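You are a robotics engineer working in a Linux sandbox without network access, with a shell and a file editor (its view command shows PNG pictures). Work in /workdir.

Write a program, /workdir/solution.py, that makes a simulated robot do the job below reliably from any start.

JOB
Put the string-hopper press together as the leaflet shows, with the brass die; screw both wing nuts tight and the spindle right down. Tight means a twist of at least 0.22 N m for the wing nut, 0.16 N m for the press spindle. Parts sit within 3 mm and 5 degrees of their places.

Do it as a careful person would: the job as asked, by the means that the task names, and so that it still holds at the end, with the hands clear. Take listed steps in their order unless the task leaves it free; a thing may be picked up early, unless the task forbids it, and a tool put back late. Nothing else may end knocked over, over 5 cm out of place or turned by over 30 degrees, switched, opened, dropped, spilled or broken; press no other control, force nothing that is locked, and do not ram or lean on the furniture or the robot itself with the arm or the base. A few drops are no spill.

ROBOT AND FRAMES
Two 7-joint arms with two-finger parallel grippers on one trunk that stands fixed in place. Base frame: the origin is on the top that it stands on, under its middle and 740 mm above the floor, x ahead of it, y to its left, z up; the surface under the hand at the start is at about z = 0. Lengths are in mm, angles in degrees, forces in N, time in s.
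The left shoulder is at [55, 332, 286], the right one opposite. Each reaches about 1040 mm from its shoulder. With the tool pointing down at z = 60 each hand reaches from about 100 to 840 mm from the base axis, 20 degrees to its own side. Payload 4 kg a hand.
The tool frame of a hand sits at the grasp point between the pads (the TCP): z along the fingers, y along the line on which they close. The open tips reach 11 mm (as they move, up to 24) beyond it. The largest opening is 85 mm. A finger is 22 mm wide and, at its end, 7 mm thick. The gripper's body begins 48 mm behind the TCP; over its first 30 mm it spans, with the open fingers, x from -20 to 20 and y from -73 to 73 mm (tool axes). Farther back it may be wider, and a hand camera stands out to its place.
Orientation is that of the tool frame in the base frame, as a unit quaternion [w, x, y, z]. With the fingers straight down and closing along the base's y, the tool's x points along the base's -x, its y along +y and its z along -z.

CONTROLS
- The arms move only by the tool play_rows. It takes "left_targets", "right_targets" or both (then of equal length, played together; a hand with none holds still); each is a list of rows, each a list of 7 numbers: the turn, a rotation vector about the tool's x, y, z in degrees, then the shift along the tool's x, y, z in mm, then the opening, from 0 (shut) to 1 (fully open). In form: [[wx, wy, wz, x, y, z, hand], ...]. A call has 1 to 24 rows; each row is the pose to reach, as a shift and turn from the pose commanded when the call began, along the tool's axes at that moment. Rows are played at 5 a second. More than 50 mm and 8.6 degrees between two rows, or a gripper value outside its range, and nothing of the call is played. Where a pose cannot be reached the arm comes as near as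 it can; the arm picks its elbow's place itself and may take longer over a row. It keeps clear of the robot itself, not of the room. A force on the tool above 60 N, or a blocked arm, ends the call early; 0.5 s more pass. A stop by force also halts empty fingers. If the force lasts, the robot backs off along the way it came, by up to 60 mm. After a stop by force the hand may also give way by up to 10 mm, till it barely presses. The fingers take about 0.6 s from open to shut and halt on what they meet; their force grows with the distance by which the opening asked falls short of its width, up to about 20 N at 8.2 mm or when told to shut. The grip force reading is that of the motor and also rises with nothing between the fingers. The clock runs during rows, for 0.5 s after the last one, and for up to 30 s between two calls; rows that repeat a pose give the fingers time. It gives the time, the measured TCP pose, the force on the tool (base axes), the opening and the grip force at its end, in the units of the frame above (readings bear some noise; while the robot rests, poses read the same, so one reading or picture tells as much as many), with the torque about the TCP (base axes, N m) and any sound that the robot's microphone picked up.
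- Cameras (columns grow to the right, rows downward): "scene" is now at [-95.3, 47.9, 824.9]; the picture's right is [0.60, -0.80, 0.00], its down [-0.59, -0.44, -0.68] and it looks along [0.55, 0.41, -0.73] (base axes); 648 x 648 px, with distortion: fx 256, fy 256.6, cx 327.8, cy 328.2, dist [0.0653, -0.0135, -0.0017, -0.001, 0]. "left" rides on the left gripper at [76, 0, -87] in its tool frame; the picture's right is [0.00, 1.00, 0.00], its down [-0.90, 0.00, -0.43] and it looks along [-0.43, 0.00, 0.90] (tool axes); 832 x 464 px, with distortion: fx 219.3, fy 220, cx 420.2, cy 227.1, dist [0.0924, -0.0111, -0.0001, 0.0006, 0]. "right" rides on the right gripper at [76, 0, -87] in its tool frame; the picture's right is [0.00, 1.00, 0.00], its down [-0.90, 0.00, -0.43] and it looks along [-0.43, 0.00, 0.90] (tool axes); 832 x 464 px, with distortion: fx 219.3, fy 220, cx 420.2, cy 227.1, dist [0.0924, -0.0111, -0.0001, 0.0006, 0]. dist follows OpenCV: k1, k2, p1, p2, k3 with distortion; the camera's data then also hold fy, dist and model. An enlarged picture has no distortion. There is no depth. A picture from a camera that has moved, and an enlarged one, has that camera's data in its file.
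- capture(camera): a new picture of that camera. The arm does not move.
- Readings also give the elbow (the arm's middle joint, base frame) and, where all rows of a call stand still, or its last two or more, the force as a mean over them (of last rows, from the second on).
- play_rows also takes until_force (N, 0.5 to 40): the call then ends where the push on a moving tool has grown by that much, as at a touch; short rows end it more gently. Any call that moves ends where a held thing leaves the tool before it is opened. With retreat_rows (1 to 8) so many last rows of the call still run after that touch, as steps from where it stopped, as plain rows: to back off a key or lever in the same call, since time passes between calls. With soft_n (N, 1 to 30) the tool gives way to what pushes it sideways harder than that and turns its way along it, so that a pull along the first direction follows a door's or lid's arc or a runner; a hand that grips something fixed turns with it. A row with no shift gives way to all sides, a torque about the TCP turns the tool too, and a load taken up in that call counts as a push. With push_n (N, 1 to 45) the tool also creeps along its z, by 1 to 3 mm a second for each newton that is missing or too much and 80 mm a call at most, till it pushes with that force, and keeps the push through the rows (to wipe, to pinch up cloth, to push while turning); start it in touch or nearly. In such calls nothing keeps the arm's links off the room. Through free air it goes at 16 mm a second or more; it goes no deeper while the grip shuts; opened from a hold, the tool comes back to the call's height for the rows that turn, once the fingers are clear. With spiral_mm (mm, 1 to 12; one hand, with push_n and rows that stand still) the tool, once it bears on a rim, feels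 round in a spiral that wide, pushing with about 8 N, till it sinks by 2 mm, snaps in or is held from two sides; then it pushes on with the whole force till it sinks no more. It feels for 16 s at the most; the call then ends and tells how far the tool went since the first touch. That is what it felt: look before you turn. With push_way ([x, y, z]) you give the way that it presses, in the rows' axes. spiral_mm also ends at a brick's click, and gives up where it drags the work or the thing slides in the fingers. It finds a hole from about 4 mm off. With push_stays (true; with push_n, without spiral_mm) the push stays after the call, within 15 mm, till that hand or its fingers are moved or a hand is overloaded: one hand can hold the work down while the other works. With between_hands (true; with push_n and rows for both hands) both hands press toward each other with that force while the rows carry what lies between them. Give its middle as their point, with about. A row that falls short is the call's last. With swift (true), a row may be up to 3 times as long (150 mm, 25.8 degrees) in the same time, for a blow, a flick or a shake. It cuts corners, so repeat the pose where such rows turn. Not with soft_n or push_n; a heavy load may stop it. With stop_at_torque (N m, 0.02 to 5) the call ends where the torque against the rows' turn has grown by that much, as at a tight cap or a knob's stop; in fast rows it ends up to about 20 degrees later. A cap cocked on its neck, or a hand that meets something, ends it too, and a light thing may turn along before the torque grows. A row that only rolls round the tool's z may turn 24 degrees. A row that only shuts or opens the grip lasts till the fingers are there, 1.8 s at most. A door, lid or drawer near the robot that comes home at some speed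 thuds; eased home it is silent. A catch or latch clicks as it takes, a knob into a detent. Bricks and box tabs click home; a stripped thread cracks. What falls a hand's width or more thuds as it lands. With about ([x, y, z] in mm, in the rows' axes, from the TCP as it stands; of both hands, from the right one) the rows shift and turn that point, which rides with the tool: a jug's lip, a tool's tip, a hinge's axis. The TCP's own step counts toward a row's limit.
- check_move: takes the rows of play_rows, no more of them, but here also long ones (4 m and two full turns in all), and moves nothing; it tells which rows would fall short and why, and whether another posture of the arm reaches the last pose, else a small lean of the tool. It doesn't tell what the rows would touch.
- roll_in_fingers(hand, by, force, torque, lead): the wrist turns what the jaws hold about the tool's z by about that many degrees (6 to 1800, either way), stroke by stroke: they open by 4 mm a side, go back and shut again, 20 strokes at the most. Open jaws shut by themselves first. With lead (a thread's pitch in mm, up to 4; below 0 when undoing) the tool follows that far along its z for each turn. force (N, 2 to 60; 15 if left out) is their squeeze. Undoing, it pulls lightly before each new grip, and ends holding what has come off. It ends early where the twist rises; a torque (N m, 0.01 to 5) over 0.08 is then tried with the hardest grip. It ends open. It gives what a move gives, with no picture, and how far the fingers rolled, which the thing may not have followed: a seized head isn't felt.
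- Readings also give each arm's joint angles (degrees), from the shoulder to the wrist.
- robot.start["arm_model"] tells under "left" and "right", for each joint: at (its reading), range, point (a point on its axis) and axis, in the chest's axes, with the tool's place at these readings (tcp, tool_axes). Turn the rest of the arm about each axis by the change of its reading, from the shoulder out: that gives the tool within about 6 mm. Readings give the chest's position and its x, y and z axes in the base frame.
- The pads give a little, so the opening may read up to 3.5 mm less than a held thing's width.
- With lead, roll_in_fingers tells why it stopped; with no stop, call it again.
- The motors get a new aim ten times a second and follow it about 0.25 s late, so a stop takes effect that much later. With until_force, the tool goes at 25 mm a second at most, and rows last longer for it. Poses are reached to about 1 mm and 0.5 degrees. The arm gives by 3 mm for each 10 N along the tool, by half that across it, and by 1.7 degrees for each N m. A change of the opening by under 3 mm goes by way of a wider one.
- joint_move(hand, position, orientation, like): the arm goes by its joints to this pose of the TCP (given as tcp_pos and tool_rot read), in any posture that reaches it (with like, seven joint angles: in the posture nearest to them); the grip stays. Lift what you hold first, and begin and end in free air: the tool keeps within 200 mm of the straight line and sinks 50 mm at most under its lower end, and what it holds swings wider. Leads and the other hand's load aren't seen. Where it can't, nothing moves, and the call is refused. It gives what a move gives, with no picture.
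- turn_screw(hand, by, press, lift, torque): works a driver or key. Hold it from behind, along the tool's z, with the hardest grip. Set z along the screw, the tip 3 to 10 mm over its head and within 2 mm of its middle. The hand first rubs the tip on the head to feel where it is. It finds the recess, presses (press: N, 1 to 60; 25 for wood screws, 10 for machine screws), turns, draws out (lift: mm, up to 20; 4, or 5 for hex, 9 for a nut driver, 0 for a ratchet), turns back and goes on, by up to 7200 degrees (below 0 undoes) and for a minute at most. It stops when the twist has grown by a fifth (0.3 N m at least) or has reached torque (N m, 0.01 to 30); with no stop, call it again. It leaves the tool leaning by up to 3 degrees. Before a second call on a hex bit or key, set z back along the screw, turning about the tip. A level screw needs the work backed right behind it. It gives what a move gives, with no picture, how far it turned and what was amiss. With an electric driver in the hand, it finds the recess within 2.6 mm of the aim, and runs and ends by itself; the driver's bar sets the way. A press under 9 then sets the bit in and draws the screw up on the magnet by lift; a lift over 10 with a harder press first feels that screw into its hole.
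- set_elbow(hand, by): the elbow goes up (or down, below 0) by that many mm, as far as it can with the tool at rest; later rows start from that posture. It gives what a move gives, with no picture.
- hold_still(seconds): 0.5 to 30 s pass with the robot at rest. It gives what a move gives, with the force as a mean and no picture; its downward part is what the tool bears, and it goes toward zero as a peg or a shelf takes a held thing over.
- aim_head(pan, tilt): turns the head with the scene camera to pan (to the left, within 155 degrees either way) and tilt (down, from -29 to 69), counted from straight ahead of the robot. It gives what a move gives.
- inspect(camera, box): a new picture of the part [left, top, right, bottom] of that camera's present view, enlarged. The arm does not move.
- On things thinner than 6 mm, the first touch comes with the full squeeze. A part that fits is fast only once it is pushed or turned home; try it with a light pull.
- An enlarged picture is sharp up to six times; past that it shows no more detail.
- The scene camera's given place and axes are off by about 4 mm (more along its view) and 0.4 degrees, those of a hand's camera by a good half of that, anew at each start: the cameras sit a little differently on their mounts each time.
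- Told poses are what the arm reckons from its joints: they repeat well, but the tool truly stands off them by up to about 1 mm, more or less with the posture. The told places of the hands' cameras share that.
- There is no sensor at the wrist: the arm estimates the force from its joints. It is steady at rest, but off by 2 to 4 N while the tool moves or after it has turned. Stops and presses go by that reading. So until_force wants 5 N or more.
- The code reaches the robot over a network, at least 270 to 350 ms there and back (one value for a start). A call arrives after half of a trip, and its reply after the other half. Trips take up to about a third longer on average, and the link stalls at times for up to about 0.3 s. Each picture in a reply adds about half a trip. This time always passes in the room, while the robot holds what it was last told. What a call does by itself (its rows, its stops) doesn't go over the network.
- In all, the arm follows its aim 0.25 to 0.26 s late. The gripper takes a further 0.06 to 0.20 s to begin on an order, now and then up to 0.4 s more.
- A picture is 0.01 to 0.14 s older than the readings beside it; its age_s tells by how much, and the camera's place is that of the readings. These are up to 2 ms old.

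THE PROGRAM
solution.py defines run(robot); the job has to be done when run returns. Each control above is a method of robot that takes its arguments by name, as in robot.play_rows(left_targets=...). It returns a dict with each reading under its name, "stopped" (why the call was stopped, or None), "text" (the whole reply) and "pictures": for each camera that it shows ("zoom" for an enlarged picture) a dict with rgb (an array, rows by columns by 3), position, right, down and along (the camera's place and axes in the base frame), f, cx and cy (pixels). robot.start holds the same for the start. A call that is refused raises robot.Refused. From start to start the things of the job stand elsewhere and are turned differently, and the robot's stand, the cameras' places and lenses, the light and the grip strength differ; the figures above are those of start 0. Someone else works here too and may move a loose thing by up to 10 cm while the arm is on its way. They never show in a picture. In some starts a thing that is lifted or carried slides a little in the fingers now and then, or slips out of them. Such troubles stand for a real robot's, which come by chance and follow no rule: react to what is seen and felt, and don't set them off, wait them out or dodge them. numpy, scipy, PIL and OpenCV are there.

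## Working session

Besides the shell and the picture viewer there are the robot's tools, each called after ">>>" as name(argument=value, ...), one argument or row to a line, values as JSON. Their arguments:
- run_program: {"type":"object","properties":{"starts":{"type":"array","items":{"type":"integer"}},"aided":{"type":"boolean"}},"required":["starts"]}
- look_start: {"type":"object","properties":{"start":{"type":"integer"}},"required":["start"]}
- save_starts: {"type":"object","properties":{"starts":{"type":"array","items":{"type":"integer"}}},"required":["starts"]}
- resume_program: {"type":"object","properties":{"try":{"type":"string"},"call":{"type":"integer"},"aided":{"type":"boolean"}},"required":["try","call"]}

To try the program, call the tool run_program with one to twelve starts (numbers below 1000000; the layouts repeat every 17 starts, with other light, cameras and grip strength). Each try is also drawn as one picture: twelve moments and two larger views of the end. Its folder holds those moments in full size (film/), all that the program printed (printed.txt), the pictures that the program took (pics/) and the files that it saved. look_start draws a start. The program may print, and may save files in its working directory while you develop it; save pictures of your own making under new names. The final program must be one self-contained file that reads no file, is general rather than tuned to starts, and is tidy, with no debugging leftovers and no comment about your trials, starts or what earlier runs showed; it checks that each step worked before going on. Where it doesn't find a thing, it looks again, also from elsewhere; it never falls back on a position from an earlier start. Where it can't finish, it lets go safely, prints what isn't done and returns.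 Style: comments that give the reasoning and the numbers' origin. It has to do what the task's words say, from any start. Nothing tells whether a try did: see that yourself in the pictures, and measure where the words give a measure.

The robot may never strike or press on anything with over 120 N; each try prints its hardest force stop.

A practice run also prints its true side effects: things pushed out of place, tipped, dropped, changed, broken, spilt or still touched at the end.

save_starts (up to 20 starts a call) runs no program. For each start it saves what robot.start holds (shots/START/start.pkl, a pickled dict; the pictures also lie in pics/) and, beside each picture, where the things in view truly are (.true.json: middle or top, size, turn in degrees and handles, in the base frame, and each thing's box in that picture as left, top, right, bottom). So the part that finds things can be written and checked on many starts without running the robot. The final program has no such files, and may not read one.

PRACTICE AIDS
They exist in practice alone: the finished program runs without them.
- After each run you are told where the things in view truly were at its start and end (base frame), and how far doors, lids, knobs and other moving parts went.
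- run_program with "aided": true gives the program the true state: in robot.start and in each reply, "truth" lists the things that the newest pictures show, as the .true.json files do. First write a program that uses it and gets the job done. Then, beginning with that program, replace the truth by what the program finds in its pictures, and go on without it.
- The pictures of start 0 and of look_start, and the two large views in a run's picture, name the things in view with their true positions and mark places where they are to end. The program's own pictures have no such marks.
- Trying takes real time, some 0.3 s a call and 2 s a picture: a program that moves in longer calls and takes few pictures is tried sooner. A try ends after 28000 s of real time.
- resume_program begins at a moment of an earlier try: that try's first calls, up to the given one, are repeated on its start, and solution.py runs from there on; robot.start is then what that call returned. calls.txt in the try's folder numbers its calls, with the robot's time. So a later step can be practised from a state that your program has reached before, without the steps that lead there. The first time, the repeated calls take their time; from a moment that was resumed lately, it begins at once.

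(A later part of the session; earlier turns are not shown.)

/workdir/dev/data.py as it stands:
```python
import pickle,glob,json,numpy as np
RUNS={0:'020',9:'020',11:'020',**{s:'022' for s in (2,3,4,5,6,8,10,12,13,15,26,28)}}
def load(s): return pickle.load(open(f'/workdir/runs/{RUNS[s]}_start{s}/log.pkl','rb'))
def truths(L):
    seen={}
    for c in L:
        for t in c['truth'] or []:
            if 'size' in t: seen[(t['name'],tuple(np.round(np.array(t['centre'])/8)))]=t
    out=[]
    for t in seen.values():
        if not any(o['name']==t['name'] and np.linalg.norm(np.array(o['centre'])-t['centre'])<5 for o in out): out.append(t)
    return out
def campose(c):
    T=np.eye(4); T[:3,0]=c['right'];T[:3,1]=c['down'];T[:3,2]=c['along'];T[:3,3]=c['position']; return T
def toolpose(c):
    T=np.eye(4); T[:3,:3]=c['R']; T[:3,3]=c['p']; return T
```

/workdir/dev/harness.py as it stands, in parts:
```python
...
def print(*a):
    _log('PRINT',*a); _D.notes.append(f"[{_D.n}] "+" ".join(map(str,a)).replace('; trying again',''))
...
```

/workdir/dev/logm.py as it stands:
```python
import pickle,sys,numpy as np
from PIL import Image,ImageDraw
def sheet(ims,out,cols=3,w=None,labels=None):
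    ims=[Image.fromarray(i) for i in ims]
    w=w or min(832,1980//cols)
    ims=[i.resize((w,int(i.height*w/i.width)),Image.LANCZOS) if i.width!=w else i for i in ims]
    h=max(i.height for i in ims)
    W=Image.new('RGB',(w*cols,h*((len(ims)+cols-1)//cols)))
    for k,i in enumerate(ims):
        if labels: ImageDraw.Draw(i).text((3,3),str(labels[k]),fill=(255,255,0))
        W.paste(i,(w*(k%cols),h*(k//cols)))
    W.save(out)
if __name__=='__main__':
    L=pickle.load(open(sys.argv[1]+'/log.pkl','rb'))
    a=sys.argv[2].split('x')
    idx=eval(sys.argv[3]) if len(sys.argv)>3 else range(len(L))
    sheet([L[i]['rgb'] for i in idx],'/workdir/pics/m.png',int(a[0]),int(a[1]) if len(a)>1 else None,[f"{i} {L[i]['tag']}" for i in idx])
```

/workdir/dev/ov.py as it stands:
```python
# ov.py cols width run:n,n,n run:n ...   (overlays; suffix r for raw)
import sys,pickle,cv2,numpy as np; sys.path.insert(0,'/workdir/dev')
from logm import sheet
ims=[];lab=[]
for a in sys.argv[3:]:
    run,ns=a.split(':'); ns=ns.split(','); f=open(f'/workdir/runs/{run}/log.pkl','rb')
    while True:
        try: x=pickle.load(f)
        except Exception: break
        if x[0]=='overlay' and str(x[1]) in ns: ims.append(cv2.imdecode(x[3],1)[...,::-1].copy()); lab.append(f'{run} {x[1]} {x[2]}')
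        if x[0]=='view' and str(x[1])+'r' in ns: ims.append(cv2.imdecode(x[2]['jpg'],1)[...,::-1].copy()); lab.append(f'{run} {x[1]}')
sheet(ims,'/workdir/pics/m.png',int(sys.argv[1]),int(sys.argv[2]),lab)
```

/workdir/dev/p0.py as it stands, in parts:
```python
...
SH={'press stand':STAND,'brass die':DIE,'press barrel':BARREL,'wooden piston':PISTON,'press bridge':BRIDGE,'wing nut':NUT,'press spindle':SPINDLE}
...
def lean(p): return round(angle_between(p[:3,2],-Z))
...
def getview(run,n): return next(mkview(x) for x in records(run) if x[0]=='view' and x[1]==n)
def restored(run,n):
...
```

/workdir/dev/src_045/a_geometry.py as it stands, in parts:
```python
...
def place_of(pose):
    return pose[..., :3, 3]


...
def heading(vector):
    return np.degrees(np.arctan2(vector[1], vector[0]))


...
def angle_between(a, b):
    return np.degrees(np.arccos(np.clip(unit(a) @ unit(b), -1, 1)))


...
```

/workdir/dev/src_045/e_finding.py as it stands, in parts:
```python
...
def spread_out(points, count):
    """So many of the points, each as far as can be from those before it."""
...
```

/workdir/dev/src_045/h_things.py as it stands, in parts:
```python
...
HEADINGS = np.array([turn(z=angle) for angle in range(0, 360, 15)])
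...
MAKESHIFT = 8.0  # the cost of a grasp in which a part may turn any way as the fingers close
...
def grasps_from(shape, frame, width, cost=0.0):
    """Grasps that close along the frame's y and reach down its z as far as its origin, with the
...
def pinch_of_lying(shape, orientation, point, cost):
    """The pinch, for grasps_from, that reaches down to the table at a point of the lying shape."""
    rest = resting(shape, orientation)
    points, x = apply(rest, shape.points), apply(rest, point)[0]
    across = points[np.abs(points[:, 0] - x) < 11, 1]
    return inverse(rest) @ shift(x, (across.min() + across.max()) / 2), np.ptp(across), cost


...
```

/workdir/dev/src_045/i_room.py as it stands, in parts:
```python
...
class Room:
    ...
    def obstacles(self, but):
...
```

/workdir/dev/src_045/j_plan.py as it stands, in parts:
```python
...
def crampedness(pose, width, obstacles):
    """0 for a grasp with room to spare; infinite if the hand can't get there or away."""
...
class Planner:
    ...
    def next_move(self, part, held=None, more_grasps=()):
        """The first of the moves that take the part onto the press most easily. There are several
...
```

```bash
cd /workdir && sed -n 424,456p runs/046_start320/calls.txt | tr '\n' ';'; for n in 429_zoom 432_zoom 446_zoom 447_left; do python3 -c "
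import json;d=json.load(open('runs/046_start320/pics/$n.json'));print('$n',{k:d[k] for k in ('position','along')})"; done; cat dev/harness.py; cat dev/c3.py
```

```text
424 744.3 s inspect;425 745.4 s inspect;426 746.7 s check_move;427 749.3 s play_rows;428 751.8 s play_rows;429 752.9 s play_rows;430 754.2 s hold_still;431 754.5 s inspect;432 755.0 s capture;433 755.9 s inspect;434 757.0 s inspect;435 758.4 s inspect;436 759.7 s inspect;437 761.0 s inspect;438 762.4 s check_move;439 764.2 s play_rows;440 766.0 s play_rows;441 767.0 s play_rows;442 768.4 s hold_still;443 768.7 s inspect;444 769.3 s capture;445 770.2 s inspect;446 771.7 s inspect;447 773.1 s inspect;448 774.3 s inspect;449 775.5 s inspect;450 776.8 s check_move;451 779.7 s play_rows;452 781.6 s play_rows;453 784.2 s play_rows;454 785.2 s play_rows;455 786.6 s hold_still;456 786.9 s inspect;429_zoom {'position': [227.6, 560.1, 194.3], 'along': [0.0369, -0.6486, -0.7602]}
432_zoom {'position': [231.5, 546.5, 140.6], 'along': [0.0261, -0.6489, -0.7604]}
446_zoom {'position': [271.2, 549.4, 257.1], 'along': [-0.0652, -0.655, -0.7529]}
447_left {'position': [271.2, 549.4, 257.1], 'along': [-0.0652, -0.6549, -0.7529]}


# ======== development harness (not part of the final program) ========
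import os, pickle, time, traceback, builtins, resource
np.set_printoptions(precision=1, suppress=True, linewidth=220)
class _D: n=0; t=0; depth=0; pic=0; truth={}; log=None; job=None; notes=[]; last=None; view=None; fits=[]; frames=[]
def _log(*a):
    builtins.print(f"{_D.n:4d} {_D.t:6.1f} " + "  "*_D.depth + " ".join(map(str,a)), file=_D.log, flush=True)
def print(*a):
    _log('PRINT',*a); _D.notes.append(f"[{_D.n}] "+" ".join(map(str,a)).replace('; trying again',''))
def _ps(p):
    return 'None' if p is None else f"{place_of(p)} h{heading(p[:,0]):.1f} l{angle_between(p[:3,2],Z):.1f}"
class _Robot:
    def __init__(s,r): s.r=r; s.start=r.start; s.Refused=r.Refused
    def __reduce__(s): return (str,('robot',))
    def __getattr__(s,name):
        f=getattr(s.r,name)
        def call(**k):
            _D.n+=1
            r=f(**k); _D.t=r.get('time',_D.t)
            if r.get('truth') is not None: _D.truth=r['truth']
            for c in (r.get('pictures') or {}).values(): _D.last=c
            if name=='check_move' and 'fall short' in r['text']: _log('refused',r['text'][:260].replace('\n',' '))
            if name in('play_rows','hold_still','set_elbow') and _D.job:
                h=_D.job.arm.side; g=lambda x:np.array(r[h+'_'+x])
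                extra=[l[:110] for l in r['text'].split('\n') if l and not l.startswith(('left_','right_','time','chest','head')) and 'joints allow' not in l]
                _log('.',name[:4],g('tcp_pos'),'F',g('ft_force'),'T',np.array2string(g('torque'),precision=2),'w',g('width'),'q',g('joint angles').round().astype(int),*extra)
            return r
        return call
_TN={'stand':'press stand','brass die':'brass die','barrel':'press barrel','piston':'wooden piston','bridge':'press bridge','wing nut':'wing nut','spindle':'press spindle'}
def _vs(shape,pose):
    ts=[t for t in _D.truth if t['name']==_TN.get(shape.name)]
    if not ts: return ''
    m=apply(pose,shape.middle); t=min(ts,key=lambda t:length(m-t['centre']))
    return f"| true {np.array(t['centre'])} y{t['yaw']} t{t['tilt']} err {m-t['centre']}"
def _save(tag,pairs):
    v=_D.view; im=v.rgb.copy()
    for sh,pose in pairs:
        e,_=visible_edges(sh,pose,v,[])
        for p in v.pixels(apply(pose,e[:,:3])): cv2.circle(im,(int(p[0]*8),int(p[1]*8)),8,(0,255,255),-1,cv2.LINE_AA,3)
    _keep(('overlay',_D.n,tag,cv2.imencode('.jpg',im[...,::-1],[1,85])[1]))
def _keep(x):
    with open('log.pkl','ab') as f: pickle.dump(x,f)
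_view_of=HandCamera.view_of
def _vo(s,picture):
    _D.view=v=_view_of(s,picture); _D.fits=[]
    _keep(('view',_D.n,{**{k:x for k,x in picture.items() if k!='rgb'},'jpg':cv2.imencode('.jpg',picture['rgb'][...,::-1],[1,97,cv2.IMWRITE_JPEG_SAMPLING_FACTOR,cv2.IMWRITE_JPEG_SAMPLING_FACTOR_444])[1]},v.pose,v.pose@inverse(s.mount),s.arm.width,_D.truth,_state(_D.job,False)))
    return v
HandCamera.view_of=_vo
_fitted=fitted
def fitted(shape,*a,**k):
    f=_fitted(shape,*a,**k); _D.fits.append((shape,f))
    if shape is OPEN_PADS: _log('pads',place_of(f.pose),turn_of(f.pose),round(f.match,2))
    return f
def _wrap(cls,name,before=None,after=None):
    if not hasattr(cls,name): return
    f=getattr(cls,name)
    def g(s,*a,**k):
        if before: _log(name,before(s,*a,**k))
        _D.depth+=1; r=None
        try:
            r=f(s,*a,**k); return r
        finally:
            _D.depth-=1
            if after:
                try: _log(name,'->',after(s,r,*a,**k))
                except Exception as e: _log(name,'-> ?',repr(e))
    setattr(cls,name,g)
def _best(shape,tag):
    fs=sorted([f for s,f in _D.fits if s.name==shape.name],key=lambda f:-f.proof)
    _save(tag,[(shape,f.pose) for f in fs[:1]])
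    return (f"{_ps(fs[0].pose)} m{fs[0].match:.2f} s{fs[0].seen:.2f} p{fs[0].proof:.0f} n{len(fs)} "+_vs(shape,fs[0].pose)) if fs else 'no fits'
_nm=lambda s,t=None,*a,**k:getattr(t,'name',getattr(t,'side',''))
for _n in ('search','insert','put','screw_down','start_thread','recover','let_go','change_to','finish'): _wrap(Job,_n,_nm)
_wrap(Job,'pick',lambda s,t,g,p:f"{t.name} w{g.width} {_ps(p)}")
_wrap(Job,'recognise',None,lambda s,r,t,*a,**k:f"{t.name} {r} "+(_ps(t.pose)+' best ' if r else '')+_best(t.shape,f'{t.name} {r}'))
_wrap(Job,'measure_stand',None,lambda s,r,*a,**k:_best(STAND,'stand'))
_wrap(Job,'measure_grasp',lambda s,*a,**k:setattr(_D,'g',s.grasp.pose),lambda s,r,*a,**k:f"moved {place_of(_D.g@inverse(s.grasp.pose))} {turn_of(_D.g@inverse(s.grasp.pose))} "+_best(s.held.shape,'held'))
_wrap(Job,'stroke',None,lambda s,r,*a,**k:f'{a[2]:.0f} {a[3:]} {r[0]:.0f} {r[1]} total {a[0].turned:.0f}')
_wrap(Job,'twist_on_opening',None,lambda s,r,*a,**k:r)
_wrap(Planner,'next_move',None,lambda s,r,*a,**k:f"{r.arm.side} w{r.grasp.width} c{r.grasp.cost} {_ps(r.start)} => {_ps(r.goal)} {r.to_press}")
def _state(j,full=True):
    if j is None: return None
    d=dict(things=[{k:v for k,v in vars(t).items() if k in('pose','found','mounted','seat','turned')} for t in j.things],held=j.things.index(j.held) if j.held else None,grasp=tuple(j.grasp) if j.grasp else None)
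    if full: d.update(picked_at=j.picked_at,room={k:v for k,v in vars(j.room).items() if k!='things'},arm=j.arms.index(j.arm),
        arms=[{k:v for k,v in vars(a).items() if k!='robot'} for a in j.arms],cams=[{k:v for k,v in vars(j.cameras[a]).items() if k not in('robot','arm')} for a in j.arms])
    return d
def _restore(j,robot,things,d):
    j.robot,j.things,j.stand=robot,things,things[0]
    for t,x in zip(things,d['things']): vars(t).update(x)
    def mk(cls,x,**k): o=cls.__new__(cls); vars(o).update(x,**k); return o
    j.arms=[mk(Arm,x,robot=robot) for x in d['arms']]; j.arm=j.arms[d['arm']]
    j.cameras={a:mk(HandCamera,x,robot=robot,arm=a) for a,x in zip(j.arms,d['cams'])}
    j.room=mk(Room,d['room'],things=things); j.planner=Planner(j.arms,j.room)
    j.picked_at=d.get('picked_at'); j.held=None if d['held'] is None else things[d['held']]; j.grasp=Grasp(*d['grasp']) if d['grasp'] else None
def _check(s,t,*a,**k):
    _keep(('state',_D.n,_state(s))); return f'{t.name} checkpoint {_D.n}'
for _n in ('mount','put','screw_down'): _wrap(Job,_n,_check)
_travel=Arm.travel; _D.tested=set()
def _tr(s,poses,mm):
    j=_D.job
    if DROP and j and j.held and id(j.held) not in _D.tested:
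        _D.tested.add(id(j.held))
        if _D.rng.uniform()<DROP:
            steps=stepped(s.aim,poses,mm,8); k=int(_D.rng.integers(2,len(steps)-1)) if len(steps)>4 else 1
            s.move(steps[:max(k-3,1)],mm=mm); some=steps[max(k-3,1):k+2]; rows=as_rows(s.aim,some,0)
            for r in rows[-3:]: r[6]=min(1,(j.grasp.width+16)/85)
            s.note(s.robot.play_rows(**{s.side+'_targets':rows})); s.aim=s.pose; s.settle(); s.grip(0)
            raise Trouble('TESTDROP')
    return _travel(s,poses,mm)
Arm.travel=_tr
_init=Job.__init__; _run=run
def run(robot):
    _D.log=open('log.txt','w'); t0=time.process_time(); _D.rng=np.random.default_rng(int(robot.start['pictures']['scene']['f']*1000) if 'scene' in (robot.start.get('pictures') or {}) else 1)
    def init(s,r,things):
        if RESUME:
            with open(f'/workdir/runs/{RESUME[0]}/log.pkl','rb') as f:
                while True:
                    x=pickle.load(f)
                    if x[0]=='state' and x[1]==RESUME[1]: break
            _restore(s,r,things,x[2]); _D.n=RESUME[1]; s.survey=lambda:(s.recover() if s.held and not s.still_holding() else None)
            for a in s.arms: a.note(r.start); a.aim=a.pose
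            m=s.mount; s.mount=lambda p:None if p.mounted else m(p)
        else: _init(s,r,things)
        _D.job=s
        if UNTIL:
            m2=s.mount; s.mount=lambda p:None if things.index(p)>UNTIL else m2(p)
    Job.__init__=init
    try: _run(_Robot(robot))
    except Exception: _log(traceback.format_exc()); _D.notes.append(traceback.format_exc()[-500:])
    builtins.print(' | '.join(_D.notes)[-900:],f'cpu {time.process_time()-t0:.0f} mem {resource.getrusage(0).ru_maxrss//1024}')
import glob,re,sys,numpy as np
from collections import defaultdict
out=defaultdict(list)
for f in sorted(glob.glob('/workdir/runs/*/log.txt')):
    L=open(f).read().splitlines(); last=None
    for i,l in enumerate(L):
        m=re.search(r'\. play +\[([^\]]*)\]',l)
        if m: last=np.array(m.group(1).split(),float)
        m=re.search(r'PRINT (.*?): (TESTDROP|stopped.*held thing left)',l)
        if m and last is not None:
            name=m.group(1); res=None
            for k in L[i:i+900]:
                t=re.search(r'recognise -> '+name+r' True.*true \[([^\]]*)\] y\S+ t(\d+)',k)
                if t: res=np.array(t.group(1).split(),float),int(t.group(2)); break
            out[name].append((last[2],np.hypot(*(res[0]-last)[:2]) if res else 999,res[1] if res else -1,m.group(2)[0]))
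for n,v in out.items():
    a=np.array([x[:3] for x in v]); nat=np.array([x[3]=='s' for x in v]); print(n,'natural heights',np.sort(a[nat,0]).astype(int).tolist()[::1+nat.sum()//15])
    for lo,hi in ((0,110),(110,175),(175,400)):
        b=a[(a[:,0]>=lo)&(a[:,0]<hi)]
        if len(b): print('   ',lo,hi,'n',len(b),'upright',int(np.sum((b[:,2]>=0)&(b[:,2]<15))),'dist',np.percentile(b[:,1],[50,90]).astype(int),'lost',int(np.sum(b[:,2]<0)))
```

View /workdir/runs/046_start320/pics/447_left.png

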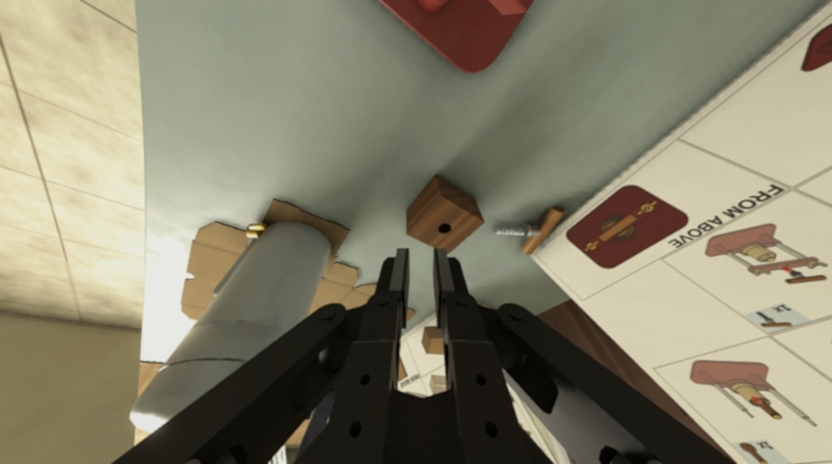

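```bash
cd /workdir && cp -r src dev/src_046 && grep -n "PRINT\|checkpoint" runs/045_start300/log.txt | cut -c1-150 | sed -n 1,40p; grep -n "PRINT\|checkpoint" runs/045_start21/log.txt | cut -c1-150 | sed -n 1,30p; cat lg.sh; cat src/c_parts.py
```

```text
59:  64   95.3 mount brass die checkpoint 64
70:  75  112.0   PRINT brass die: it is not where it was; trying again
90:  93  137.1   put brass die checkpoint 93
98:  99  145.1   PRINT brass die: TESTDROP; trying again
159: 165  236.1   put brass die checkpoint 165
180: 180  256.6 mount barrel checkpoint 180
193: 193  277.6   put barrel checkpoint 193
201: 199  287.0   PRINT barrel: TESTDROP; trying again
220: 215  309.3   put barrel checkpoint 215
241: 230  330.1 mount piston checkpoint 230
253: 242  348.9   put piston checkpoint 242
261: 248  357.8   PRINT piston: TESTDROP; trying again
282: 267  382.4   put piston checkpoint 267
315: 296  429.0 mount bridge checkpoint 296
328: 309  451.9   put bridge checkpoint 309
336: 315  462.4   PRINT bridge: stopped in row 1 (left hand): the held thing left the tool; the commanded pose is now the measured one; trying again
355: 332  496.1   PRINT bridge: it is not where it was; trying again
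377: 354  547.7   put bridge checkpoint 354
421: 400  624.4   put bridge checkpoint 400
443: 416  649.1 mount wing nut checkpoint 416
455: 430  680.0   put wing nut checkpoint 430
462: 438  690.2   PRINT wing nut: TESTDROP; trying again
479: 455  713.1   PRINT wing nut: it is not where it was; trying again
506: 484  755.0   PRINT wing nut: the fingers did not close on it; trying again
519: 492  765.3   PRINT wing nut: the hands find no way to move it; trying again
529: 498  802.4   PRINT wing nut: the hands find no way to move it; trying again
539: 504  839.3   PRINT wing nut: the hands find no way to move it; trying again
550: 511  881.4   PRINT wing nut: the hands find no way to move it; trying again
560: 517  919.5   PRINT wing nut: the hands find no way to move it; trying again
570: 523  957.6   PRINT wing nut: the hands find no way to move it; trying again
591: 542 1016.2   PRINT wing nut: the hands find no way to move it; trying again
600: 547 1051.3   PRINT wing nut: the hands find no way to move it; trying again
610: 553 1088.7   PRINT wing nut: the hands find no way to move it; trying again
620: 559 1126.5   PRINT wing nut: the hands find no way to move it; trying again
648: 586 1197.7   PRINT wing nut: the hands find no way to move it; trying again
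655: 588 1229.5   PRINT wing nut: the hands find no way to move it; trying again
664: 593 1264.7   PRINT wing nut: the hands find no way to move it; trying again
673: 598 1300.3   PRINT wing nut: the hands find no way to move it; trying again
683: 604 1337.3   PRINT wing nut: the hands find no way to move it; trying again
693: 610 1374.3   PRINT wing nut: the hands find no way to move it; trying again
60:  65   93.3 mount brass die checkpoint 65
73:  78  114.6   put brass die checkpoint 78
81:  84  125.9   PRINT brass die: TESTDROP; trying again
102: 105  157.9   put brass die checkpoint 105
125: 131  193.4   put brass die checkpoint 131
153: 162  238.3   put brass die checkpoint 162
182: 194  284.8   put brass die checkpoint 194
187: 200  291.6   PRINT brass die: stopped in row 7 (right hand): the held thing left the tool; the commanded pose is now the measured one; trying aga
209: 222  321.6   put brass die checkpoint 222
237: 253  369.2   put brass die checkpoint 253
244: 263  381.7   PRINT brass die: stopped in row 2 (right hand): the held thing left the tool; the commanded pose is now the measured one; trying aga
264: 282  407.3   put brass die checkpoint 282
291: 312  450.7   put brass die checkpoint 312
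319: 339  493.2   put brass die checkpoint 339
333: 350  509.3   PRINT brass die: the stand is not where it was; trying again
349: 364  529.3   put brass die checkpoint 364
372: 381  554.9 mount barrel checkpoint 381
388: 397  581.6   put barrel checkpoint 397
396: 403  592.1   PRINT barrel: TESTDROP; trying again
605: 646  881.8   PRINT barrel: the hands find no way to move it; trying again
689: 744  985.1   PRINT barrel: the hands find no way to move it; trying again
766: 833 1079.3   PRINT barrel: the hands find no way to move it; trying again
839: 916 1164.0   PRINT barrel: the hands find no way to move it; trying again
909: 994 1244.7   PRINT barrel: the hands find no way to move it; trying again
971:1062 1315.0   PRINT barrel: the hands find no way to move it; trying again
1028:1123 1377.3   PRINT barrel: the hands find no way to move it; trying again
1075:1172 1424.0   PRINT barrel: the hands find no way to move it; trying again
1119:1216 1464.6   PRINT barrel: the hands find no way to move it; trying again
1141:1238 1497.8   PRINT barrel: the hands find no way to move it; trying again
1158:1253 1522.2   PRINT barrel: the hands find no way to move it; trying again
#!/bin/bash
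# lg.sh run from to [all]
awk -v a=$2 -v b=$3 '$1>=a && $1<=b' /workdir/runs/$1/log.txt | { if [ -z "$4" ]; then grep -v ' \. \(play\|hold\)'; else cat; fi; } | grep -v 'measure_grasp None\|let_go $' | sed 's/  */ /g; s/\[ /[/g; s/ \]/]/g; s/ best .* m0/ m0/' | cut -c1-230
# ---------------------------------------------------------------------------------------------
# The press and the gripper. All sizes are measured in enlarged pictures from several sides.
# z runs up from each part's foot.
# ---------------------------------------------------------------------------------------------

STUD = 72.0  # from the middle of the press to each stud
PLATE_TOP = 13.5
BOTH_SIDES = np.array([np.eye(4), turn(z=180)])

STAND = Shape("stand", [
    Slab("red", rectangle(-100, 100, -70, 70, 25), 0, PLATE_TOP),
    Turned("red", [(22, 58), (36, 58), (36, 72), (31.6, 72), (29.6, 70), (29.6, 66), (22, 66)]),
    *(solid for side in BOTH_SIDES for solid in (
        Slab("red", rectangle(34, 64, -10, 10), 59, 65, side),
        Turned("red", [(0, 13), (13.5, 13), (11, 66.5), (9.5, 68), (0, 68)], side @ shift(STUD)),
        Turned("steel", [(0, 67), (7.5, 67), (7.5, 169), (4, 169), (4, 192.3), (3, 194), (0, 194)],
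               side @ shift(STUD))))])
DIE = Shape("brass die", [
    Turned("brass", [(0, 0), (27.8, 0), (29, 1.2), (29, 16), (27.35, 16), (26.1, 14.85),
                     (26.1, 3), (0, 3)])], period=0)
BARREL = Shape("barrel", [
    Turned("brass", [(22.6, 0), (25.5, 0), (25.5, 56), (23.8, 56), (22.6, 54.9)])], period=0)
PISTON = Shape("piston", [
    Turned("wood", [(0, 0), (20.5, 0), (22, 1.5), (22, 14), (20, 16), (12, 16), (12, 70), (0, 70)]),
    Turned("brass", [(0, 70), (12, 70), (12, 71), (11, 72), (0, 72)])], period=0)
BRIDGE = Shape("bridge", [
    Slab("red", rectangle(-86, 86, -13, 13), 0, 16),
    Turned("brass", [(7.4, 15.9), (12.5, 15.9), (12.5, 22), (9.2, 22), (7.4, 20.2)]),
    *(Turned("red", [(0, 0), (4.6, 0), (4.6, 16), (0, 16)], side @ shift(STUD))  # the holes' rims
      for side in BOTH_SIDES)])
BOSS = Shape("boss", BRIDGE.solids[1:2], period=0)
BRIDGE_SEAT = shift(z=169)
STAND_AND_BRIDGE = Shape("stand", STAND.solids + [moved(s, BRIDGE_SEAT) for s in BRIDGE.solids])
NUT = Shape("wing nut", [
    Turned("brass", [(4.3, 0), (9.5, 0), (9.5, 12), (4.3, 12)]),
    *(Slab("brass", rectangle(-5.1, 5.1, -10.5, 10.5, 4.8), -1.95, 1.95,
           side @ shift(13.85, 0, 14.45) @ turn(y=18) @ turn(x=90)) for side in BOTH_SIDES)])
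SPINDLE = Shape("spindle", [
    Turned("steel", [(0, 0), (4.4, 0), (6.7, 3), (6.7, 48), (12, 48), (12, 53.4), (7, 53.4),
                     (7, 81), (0, 81)]),
    Turned("wood", [(0, -45), (7, -45), (9, -43), (9, 43), (7, 45), (0, 45)],
           shift(z=81) @ turn(y=90))], step=3.0)

HAND_CAMERA = (76, 0, -87)  # about where it is told to be, in the tool frame
# The fully open pads, each a rubber face on a plate, in the tool frame.
PAD_OUTLINE = rectangle(-11, 11, -26, 11.5)[:2] + rectangle(-11, 11, -26, 11.5, 4.7)[12:]
OPEN_PADS = Shape("pads", [
    Slab("black", PAD_OUTLINE, inner, outer, side @ turn(x=90))
    for side in BOTH_SIDES for inner, outer in ((42.7, 44.25), (44.25, 49.3))])


def tips_ahead(width):
    """How far the finger tips reach beyond the TCP, from 11 mm when open to some 25 when shut:
    the fingers swing on links of 57 mm."""
    return np.sqrt(57.15 ** 2 - (width / 2 - 5.4) ** 2) - 31.9


def hand_boxes(width):
    """Boxes round the hand (lowest and highest corner, tool frame). The two pads come first;
    the first ten boxes are those in front of the hand's camera."""
    y, tip = width / 2, tips_ahead(width)
    finger = [((-11, y, tip - 37.5), (11, y + 7, tip)),
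              ((-8, y + 7, tip - 42), (8, y + 14, tip - 6)),
              ((-19.5, min(y + 2, y / 3 + 7), -53), (19.5, y + 13, tip - 38.5)),
              ((-14, y, -53), (14, max(y + 32, y / 2 + 50), tip - 44.5))]
    fingers = [np.sort(np.array(box) * [1, side, 1], axis=0) for box in finger for side in (1, -1)]
    links_palm_and_wrist = [((-x, -y, back), (x, y, front)) for x, y, back, front in (
        (14, max(66, y + 32), -89, -53), (20, 42, -98, -53), (15, 20, -53, -46),
        (37.5, 14, -360, -97), (28, 28, -360, -97), (14, 37.5, -360, -97))]
    cameras = [((-54, -16, -119), (-28, 16, -80)), ((36, -14, -125), (62, 14, -99)),
               ((61, -14, -114), (96, 14, -80)), ((36, -46, -166), (73, 46, -127))]
    return np.array(fingers + links_palm_and_wrist + cameras)


def corners_of(boxes):
    highest = np.array(list(itertools.product((False, True), repeat=3)))
    return np.where(highest, boxes[..., 1:, :], boxes[..., :1, :])
```

```bash
cd /workdir && cmp solution.py dev/clean_046.py && diff -r src dev/src_046 && echo same; ./lg.sh 045_start300 438 500 | grep "PRINT\|next_move\|True\|pick" | head -30; python3 dev/ov.py 3 400 045_start300:450,480,492
```

```text
same
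 438 690.2 PRINT wing nut: TESTDROP; trying again
 445 695.6 recognise -> wing nut True [223. 560.6 -0.7] h-122.2 l0.9 m0.71 s0.88 p77 n24 | true [223. 561. 12.] y-122.0 t0 err [-0.2 -0.3 -0.4]
 449 695.6 next_move -> left w41.5 c3 [223.9 559.9 36.5] h-32.1 l165.8 => [297.3 638.8 37.2] h105.0 l165.0 False
 449 695.6 pick wing nut w41.5 [223.9 559.9 36.5] h-32.1 l165.8
 455 713.1 PRINT wing nut: it is not where it was; trying again
 466 726.7 recognise -> wing nut True [215. 530.5 8.1] h-55.5 l90.2 m0.67 s1.00 p94 n30 | true [205. 523. 9.] y125.0 t90 err [-0.4 0.2 -2.8]
 472 726.7 next_move -> left w41.5 c4 [202.4 518.3 27.5] h36.8 l162.8 => [294. 642. 28.8] h-17.9 l161.5 False
 472 726.7 pick wing nut w41.5 [202.4 518.3 27.5] h36.8 l162.8
 477 740.5 recognise -> wing nut True [214.5 530.5 8.2] h-55.2 l89.9 m0.63 s1.00 p91 n20 | true [205. 523. 9.] y125.0 t90 err [-0.5 0.5 -0.5]
 480 745.2 recognise -> wing nut True [214.3 530.3 8.3] h-55.3 l89.9 m0.66 s1.00 p95 n20 | true [205. 523. 9.] y125.0 t90 err [-0.8 0.3 -0.6]
 484 755.0 PRINT wing nut: the fingers did not close on it; trying again
 492 765.3 recognise -> wing nut True [219.9 536.7 -0.3] h58.1 l0.2 m0.70 s0.97 p99 n19 | true [219. 536. 12.] y58.0 t0 err [0.9 0.7 0.1]
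 492 765.3 next_move -> ? AttributeError("'NoneType' object has no attribute 'arm'")
 492 765.3 next_move -> ? AttributeError("'NoneType' object has no attribute 'arm'")
 492 765.3 PRINT wing nut: the hands find no way to move it; trying again
 498 802.4 recognise -> wing nut True [219. 536.8 -1.5] h58.1 l0.6 m0.71 s0.83 p81 n19 | true [219. 536. 12.] y58.0 t0 err [0. 0.7 -1.2]
 498 802.4 next_move -> ? AttributeError("'NoneType' object has no attribute 'arm'")
 498 802.4 next_move -> ? AttributeError("'NoneType' object has no attribute 'arm'")
 498 802.4 PRINT wing nut: the hands find no way to move it; trying again
```

```bash
cd /workdir && ./lg.sh 045_start21 400 750 | grep "PRINT\|next_move\|True\|pick" | head -12; ./lg.sh 045_start21 403 440 | grep "recognise" | head -8
```

```text
 403 592.1 PRINT barrel: TESTDROP; trying again
 646 881.8 recognise -> barrel True [270.3 -205. 32.8] h-86.9 l70.3 m0.63 s0.66 p111 n22 | true [234. -223. 102.] y11.0 t71 err [35.5 -8.4 -59.8]
 646 881.8 next_move -> ? AttributeError("'NoneType' object has no attribute 'arm'")
 646 881.8 next_move -> ? AttributeError("'NoneType' object has no attribute 'arm'")
 646 881.8 PRINT barrel: the hands find no way to move it; trying again
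 744 985.1 recognise -> barrel True [270.2 -204.7 33.4] h-86.8 l70.4 m0.62 s0.65 p109 n25 | true [234. -223. 102.] y11.0 t71 err [33.9 -7.7 -56.6]
 744 985.1 next_move -> ? AttributeError("'NoneType' object has no attribute 'arm'")
 744 985.1 next_move -> ? AttributeError("'NoneType' object has no attribute 'arm'")
 744 985.1 PRINT barrel: the hands find no way to move it; trying again
 408 597.3 recognise -> barrel False [223.4 -261.8 34.9] h77.9 l84.8 m0.45 s0.16 p15 n14 | true [234. -223. 102.] y11.0 t71 err [-6. -11.3 -64.6]
 410 597.3 recognise -> barrel False [-88.4 -692.6 31.8] h165.4 l97.0 m0.17 s1.00 p-38 n6 | true [234. -223. 102.] y11.0 t71 err [-295.5 -476.3 -73.7]
 411 597.3 recognise -> barrel False [188.9 -297.8 29.1] h178.3 l97.9 m0.44 s0.63 p43 n24 | true [234. -223. 102.] y11.0 t71 err [-17.5 -77.3 -76.7]
 412 597.3 recognise -> barrel False [370.1 -573. 28.8] h74.3 l96.6 m0.15 s1.00 p-48 n11 | true [234. -223. 102.] y11.0 t71 err [128.3 -376.7 -76.4]
 413 597.3 recognise -> barrel False [-46.4 -662.4 26.3] h88.3 l93.0 m0.16 s1.00 p-43 n6 | true [234. -223. 102.] y11.0 t71 err [-283. -467.2 -77.2]
 419 610.9 recognise -> barrel False [190.7 -225. 36.6] h2.2 l80.4 m0.39 s0.23 p18 n14 | true [234. -223. 102.] y11.0 t71 err [-15.7 0.1 -60.7]
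 421 610.9 recognise -> barrel False [232.9 -261.2 31.9] h178.4 l81.2 m0.37 s0.34 p18 n12 | true [234. -223. 102.] y11.0 t71 err [-28.8 -37.2 -65.8]
 422 610.9 recognise -> barrel False [280.1 -568.2 27.8] h105.7 l94.6 m0.15 s1.00 p-44 n12 | true [234. -223. 102.] y11.0 t71 err [53.7 -372. -76.5]
```

```bash
cd /workdir && grep -n "def spread_out" -A8 src/*.py; cat src/e_finding.py; cat dev/r1.py
```

```text
src/e_finding.py:109:def spread_out(points, count):
src/e_finding.py-110-    """So many of the points, each as far as can be from those before it."""
src/e_finding.py-111-    chosen, gaps = [], length(points - points.mean(0))
src/e_finding.py-112-    for _ in range(count):
src/e_finding.py-113-        chosen.append(points[gaps.argmax()])
src/e_finding.py-114-        gaps = np.minimum(gaps, length(points - chosen[-1]))
src/e_finding.py-115-    return np.array(chosen)
src/e_finding.py-116-
src/e_finding.py-117-
# ---------------------------------------------------------------------------------------------
# Finding a part: its colours tell roughly where it lies, its edges tell exactly.
# ---------------------------------------------------------------------------------------------

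# match: the share of the part's visible edges that the picture confirms; seen: the share of its
# edges that nothing else covers; proof: the mm of edge confirmed beyond what chance gives.
Sighting = namedtuple("Sighting", "pose match seen proof")
CHANCE_MATCH = 0.25  # what a wrong pose reaches once it has been fitted
MOSTLY_SEEN = 0.6  # with less of a part in sight, too many other things look like it

TRIAL_MOVES = np.vstack([np.zeros(6), np.random.default_rng(0).normal(size=(1200, 6))])


def credited(fit, factor, match=0.0):
    """What is expected or usual needs less to be believed."""
    return fit._replace(proof=factor * fit.proof, match=fit.match + match)


def best_proven(fits):
    return max(fits, key=lambda fit: fit.proof)


def covered(points, eye, others, margin=-0.25):
    """Whether any of the others, shapes with their poses, hides each point from the eye."""
    hidden = np.zeros(len(points), bool)
    for shape, pose in others:
        hidden |= shape.hides(apply(inverse(pose), points), apply(inverse(pose), eye), margin)
    return hidden


def visible_edges(shape, pose, view, others):
    """The shape's edges that the view can show, and their share of those that face it."""
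    eye = apply(inverse(pose), view.eye)
    edges = shape.edges(eye)
    facing = edges[~shape.hides(edges[:, :3], eye)]
    edges = facing[view.shows(apply(pose, facing[:, :3]))]
    edges = edges[~covered(apply(pose, edges[:, :3]), view.eye, others)]
    return edges, len(edges) / max(len(facing), 1)


def best_move(effects, offsets, weights, so_far, spread, noise):
    """The move, counted in standard deviations, that lays most edges on edges of the picture.
    effects: by how many pixels each of its six parts shifts each edge. Near edges are easily
    taken for one another, so many moves are tried and the best few are followed up."""
    def nearness(gaps, blur):
        return weights * np.exp(-0.5 * (gaps / blur) ** 2)

    trials = spread * TRIAL_MOVES
    shifts = np.float32(trials @ effects.T)
    blur = max(2 * noise, 0.2 * shifts.std())
    table = nearness(offsets - blur / 2 * np.arange(-30, 31, dtype=np.float32)[:, None, None], blur)
    rows = np.clip(shifts * (2 / blur) + 30.5, 0, 60).astype(int)
    moves = trials[np.argsort(-np.take_along_axis(table.max(2), rows, 0).sum(1))[:8]]
    worth = 30 / len(effects) / noise ** 2  # errors of neighbouring edge points go together
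    for width in np.geomspace(blur, 1.5 * noise, 6):
        pulls = nearness(offsets - (moves @ effects.T)[..., None], width)
        aims = offsets[np.arange(len(offsets)), pulls.argmax(2)]
        weighed = worth * pulls.max(2)[:, None, :] * effects.T
        moves = np.linalg.solve(weighed @ effects + np.eye(6),
                                weighed @ aims[..., None] - so_far[:, None])[..., 0]
    matches = nearness(offsets - (moves @ effects.T)[..., None], 2 * noise).max(2)
    best = np.argmax(matches.mean(1) - 0.003 * length(so_far + moves) ** 2)
    return moves[best], matches[best]


def fitted(shape, guess, view, doubt, others=(), frame=None):
    """The pose near the guess at which the shape's edges lie on those in the view. doubt: the
    guess's standard deviations along and about the axes of the frame. others: shapes with their
    poses, which may cover it."""
    frame = shift(*apply(guess, shape.middle)) if frame is None else frame
    noise = np.hypot(0.4, 0.12 / view.mm_a_pixel(place_of(frame)))  # of the picture, of the model

    def after(move):
        change = shift(*(move * doubt)[:3]) @ turn(*(move * doubt)[3:])
        return frame @ change @ inverse(frame) @ guess

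    pose, so_far = guess, np.zeros(6)
    for spread in (1.0, 0.3, 0.05):
        edges, seen = visible_edges(shape, pose, view, others)
        if len(edges) < 20:
            return Sighting(guess, 0.0, 0.0, 0.0)
        points, along = np.hsplit(moved_edges(pose, edges), 2)
        pixels = view.pixels(points)
        normals = unit(view.pixels(points + 0.1 * along) - pixels) @ [[0, 1], [-1, 0]]
        effects = np.transpose([100 * np.sum(
            (view.pixels(apply(after(so_far + nudge), edges[:, :3])) - pixels) * normals, 1)
            for nudge in np.eye(6) / 100])
        reach = int(min(90, 5 + 4 * noise + 2.5 * spread * np.median(length(effects))))
        move, matches = best_move(effects, *view.edges_across(pixels, normals, reach),
                                  so_far, spread, noise)
        so_far = so_far + move
        pose = after(so_far)
    sizes = shape.step * length(np.cross(along, unit(points - view.eye)))
    # Any long lines match the sides of a long thing, so edges of every direction have to agree.
    by_direction = sizes * (along_circle(1, 0, 0.3)[:, :2] @ normals.T) ** 2
    weakest = np.min(by_direction @ matches / by_direction.sum(1))
    match = min(sizes @ matches / sizes.sum(), weakest + 0.2)
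    return Sighting(pose, match, seen, sizes.sum() * (match - CHANCE_MATCH))


def refitted(shape, pose, view, doubt, doubt_if_moved, others=(), frame=None):
    """As fitted, for a thing that is taken to have moved only if that matches clearly better."""
    stayed = fitted(shape, pose, view, doubt, others, frame)
    went = fitted(shape, pose, view, doubt_if_moved, others, frame)
    clearly_better = went.match > stayed.match + 0.12 and went.proof > max(stayed.proof, 25)
    return went if clearly_better else stayed


def spread_out(points, count):
    """So many of the points, each as far as can be from those before it."""
    chosen, gaps = [], length(points - points.mean(0))
    for _ in range(count):
        chosen.append(points[gaps.argmax()])
        gaps = np.minimum(gaps, length(points - chosen[-1]))
    return np.array(chosen)


ALL_WAYS = spread_out(unit(TRIAL_MOVES[1:, :3]), 50)


@cache
def colour_probes(shape):
    """The shape's main colour, points on that, and the facets of a hull a little outside it."""
    colour = max(HUES, key=list(shape.materials).count)
    skin = shape.skin[shape.materials == colour]
    hull = ConvexHull(skin[(skin @ ALL_WAYS.T).argmax(0)] + (2 + shape.radius / 15) * ALL_WAYS)
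    return colour, spread_out(skin, 48)[::-1], hull.points[hull.simplices], hull.equations[:, :3]


def coloured_middle(shape):
    return colour_probes(shape)[1].mean(0)


def guesses(shape, rest, view, around, reach, others=()):
    """Poses in which the shape would explain a patch of its colour, each with a score up to 1,
    the best first. rest: its pose at the origin, which is tried at all places and headings."""
    colour, inside, facets, normals = colour_probes(shape)
    outside, sizes = facets.mean(1), length(np.ptp(facets, axis=1))

    def likeness(places, points):
        seen = (np.float32(apply(view.projection, places))[:, None]
                + np.float32(points @ view.projection[:, :3].T))
        return sampled(view.likeness[colour], seen[..., :2] / np.maximum(seen[..., 2:], 1))

    middle = apply(rest, coloured_middle(shape))
    line = np.arange(-reach, reach + 1, min(3 + shape.radius / 20, reach / 6))
    places = np.stack(np.meshgrid(line + around[0], line + around[1], 0.0), -1).reshape(-1, 3)
    places = places[view.shows(places + middle[2] * Z)]
    ring = along_circle(min(15, shape.radius / 2), middle[2], 10)[:, :3]
    places = places[likeness(places, ring).max(1) > 0]
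    same_colour = [other for other in others if colour_probes(other[0])[0] == colour]
    places = places[~covered(places + middle[2] * Z, view.eye, same_colour, margin=4)]
    poses, scores = [], []
    headings = shape.period if abs(rest[2, 2]) > 0.999 else 360
    for angle in np.arange(0, headings or 1, 8 if shape.radius > 60 else 15):
        pose = turn(z=angle) @ shift(*-middle[:2]) @ rest
        some = places[likeness(places, apply(pose, inside[:10])).mean(1) > -0.3]
        # Of the points outside, those count that lie beside the shape as the camera sees it.
        beside = sizes * np.maximum(0.4 - abs(unit(view.eye - some) @ pose[:3, :3] @ normals.T), 0)
        score = (likeness(some, apply(pose, inside)).mean(1)
                 - np.sum(beside * likeness(some, apply(pose, outside)), 1) / beside.sum(1)) / 2
        best = np.argsort(-score)[:60 if headings else 600]
        poses += [shift(*place) @ pose for place in some[best]]
        scores += list(score[best])
    order = np.argsort(scores)[::-1]
    return np.reshape(poses, (-1, 4, 4))[order], np.array(scores)[order]


def distinct(shape, poses, mm, degrees=180.0):
    """The numbers of the poses that differ from all earlier ones by so much."""
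    middles, left = poses[:, :3] @ [*shape.middle, 1], np.arange(len(poses))
    while len(left):
        first = left[0]
        yield first
        alike = poses[left, :3, 2] @ poses[first, :3, 2]
        if shape.period:
            alike = np.minimum(alike, np.abs(poses[left, :3, 0] @ poses[first, :3, 0]))
        left = left[(length(middles[left] - middles[first]) > mm)
                    | (alike < np.cos(np.radians(degrees)) - 1e-6)]


def sightings(shape, rest, view, point, others):
    """Fits of the shape, resting like this, to what the view shows toward the point."""
    height = apply(rest, coloured_middle(shape))[2]
    around = view.eye + (point - view.eye) * (height - view.eye[2]) / (point[2] - view.eye[2])
    poses, scores = guesses(shape, rest, view, around, 15 + shape.radius / 6)
    aside, on_end = 2 + shape.radius / 30, abs(rest[2, 2]) > 0.999  # what lies may lie unevenly
    doubt = [aside, aside, 0.7, 0.3, 0.3, 5] if on_end else [aside, aside, 2, 6, 6, 6]
    starts = list(poses[list(itertools.islice(distinct(shape, poses[scores > 0.15], 15, 20), 3))])
    if shape is BRIDGE and shape.foot(rest) > 1:  # on the red plate, only its boss stands out
        poses, scores = guesses(BOSS, rest, view, around, 120, others)
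        starts += [turned_about(apply(pose, BOSS.middle), turn(z=angle), pose)
                   for pose in poses[scores > 0.15][:1] for angle in range(0, 360, 12)]
    fits = [fitted(shape, start, view, doubt, others) for start in starts]
    # A fit to a like thing of another size ends in the air or in the table.
    return [fit for fit in fits if abs(shape.foot(fit.pose) - shape.foot(rest)) < 5]


def lacks_boss(pose, view, others):
    """Whether the view has no brass where it would show the boss of a bridge in this pose. By its
    edges alone, a bridge on its side may be taken to lie the other way round."""
    points = apply(pose, BOSS.skin)
    points = points[view.shows(points) & ~covered(points, view.eye, [(BRIDGE, pose), *others])]
    brass = sampled(view.likeness["brass"], view.pixels(points)) > 0
    return len(brass) >= 10 and brass.mean() < 0.2  # shade and gloss leave 0.4 or more


def leaning_sightings(shape, pose, rest, view, others):
    """Fits round a poor one: the thing may lean on something, or rest otherwise than thought."""
    turned = turn(z=heading(pose[:, 0])) @ rest
    rested = shift(*apply(pose, shape.middle) - apply(turned, shape.middle)) @ turned
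    starts = [rested @ shift(shape.radius * along) for along in (0, -0.12, 0.12, -0.24, 0.24)]
    fits = [fitted(shape, start, view, [3, 3, 4, 7, 7, 5], others) for start in (pose, *starts)]
    return [fit for fit in fits if fit.seen > MOSTLY_SEEN
            and abs(shape.foot(fit.pose) - shape.foot(pose)) < 2 + shape.radius / 8]


# replay of all logged recognise calls: r1.py GLOB [name] ; prints those that changed or are wrong
exec(open('/workdir/dev/p0.py').read())
import re,types
TN={v.name:k for k,v in SH.items()}
TH=things_in_order()
def replay(d,only=None,calls=None):
    L=open(d+'/log.txt').read().split('\n'); holds={int(l.split()[0]) for l in L if ' . hold' in l}
    want={}; clutter=np.zeros((0,3))
    for l in L:
        m=re.match(r' *(\d+) +[\d.]+ +recognise -> (.*?) (True|False)',l)
        if m and (not only or m[2] in only) and (not calls or int(m[1]) in calls): want[int(m[1])]=(m[2],m[3]=='True')
    for x in records(d.split('/')[-1]):
        if x[0]=='state': clutter=x[2]['room']['clutter']
        if x[0]!='view' or x[1] not in want: continue
        name,was=want[x[1]]
        if os.environ.get('LF') and (was or x[1]-1 not in holds): continue
        v=mkview(x)
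        for t,s in zip(TH,v.state['things']): vars(t).update(s)
        j=Job.__new__(Job); j.things,j.stand=TH,TH[0]; j.room=Room(TH,[[55,332,286],[55,-332,286]])
        j.room.clutter=clutter
        class A:
            settle=staticmethod(lambda:None)
        j.arm=A(); j.cameras={j.arm:types.SimpleNamespace(close_up=lambda *a:v)}
        ray=v.pose[:3,2] if abs(v.lens[0,2]-v.rgb.shape[1]/2)<2 else v.rays(np.array(v.rgb.shape[1::-1])/2.)
        c=[t for t in TH if t.name==name and not t.mounted]
        look=x[1]-1 in holds
        if look: thing=min([t for t in c if t.pose is not None],key=lambda t:angle_between(place_of(t.pose)-v.eye,ray))
        else: thing=next(t for t in c if not t.found)
        h=apply(thing.rests[0],coloured_middle(thing.shape))[2]; point=v.eye+ray*(h-v.eye[2])/ray[2]
        r=j.look_at(thing) if look else j.recognise(thing,point)
        err=None; v.tilt=0
        if r:
            ts=[t for t in v.truth if t['name']==TN[name]]; m=apply(thing.pose,thing.shape.middle)
            if ts: t=min(ts,key=lambda t:length(m-t['centre'])); err=m-t['centre']; v.tilt=t['tilt']
        yield x[1],name,look,was,r,err,thing,v
if __name__=='__main__':
    n=0
    for d in sorted(glob.glob('/workdir/runs/'+sys.argv[1])):
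        for c,name,look,was,r,err,thing,v in replay(d,sys.argv[2].split(',') if len(sys.argv)>2 else None,eval(sys.argv[3]) if len(sys.argv)>3 else None):
            n+=1
            if r!=was or (r and (err is None or length(err)>3 or abs(v.tilt-angle_between(thing.pose[:3,2],Z))>6)): print(d[-11:],c,name,'look' if look else 'scan',was,'->',r,*((err,v.tilt,round(angle_between(thing.pose[:3,2],Z))) if r else ()),flush=True)
    print(n,'calls')
```

```bash
cd /workdir && cat > /tmp/t1.py <<'EOF'
exec(open('/workdir/dev/p0.py').read())
print({k:round(s.radius) for k,s in SH.items()})
rb,TH,arms,room,pl=restored('045_start300',498)
for t in TH[5:7]: print(t.found,t.mounted,place_of(t.pose),heading(t.pose[:,0]),angle_between(t.pose[:3,2],Z))
v=getview('045_start300',498); print([(t['centre'],t['yaw'],t['tilt']) for t in v.truth if t['name']=='wing nut'])
cv2.imwrite('/workdir/pics/twins.png',v.rgb[...,::-1])
def makeshift_grasps(part):
    shape = part.shape
    ends = spread_out(shape.points, 2 if shape.radius < 48 else 3)
    points = [shape.middle, *(0.6 * ends + 0.4 * shape.middle)]
    pinches = [pinch_of_lying(shape, turned @ part.pose, point, MAKESHIFT)
               for point in points for turned in HEADINGS]
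    widest = max(44, min(width for _, width, _ in pinches) + 8)
    return [grasp for pinch in pinches if pinch[1] < widest for grasp in grasps_from(shape, *pinch)]
t0=time.time()
try:
    m=pl.next_move(TH[5]); print(m.arm.side,m.grasp.width,m.grasp.cost,place_of(m.start),lean(m.start),place_of(m.goal),crampedness(m.start,m.grasp.width,pl.obstacles(TH[5])))
except NoWay as e: print(e)
print(time.time()-t0)
EOF
python3 /tmp/t1.py
```

```text
{'press stand': 148, 'brass die': 30, 'press barrel': 38, 'wooden piston': 41, 'press bridge': 87, 'wing nut': 22, 'press spindle': 62}
False False [219.9 536.7  -0.3] 58.131944953912864 0.15974373190189217
True False [225.3 556.3  -0.3] 37.205120337955655 0.11866273083315133
[([223.0, 561.0, 12.0], -123.0, 0), ([219.0, 536.0, 12.0], 58.0, 0)]
left 25.868404596923455 8.0 [218.4 529.1  26.5] 15 [292.9 631.2  26.7] 0
34.70560598373413
```

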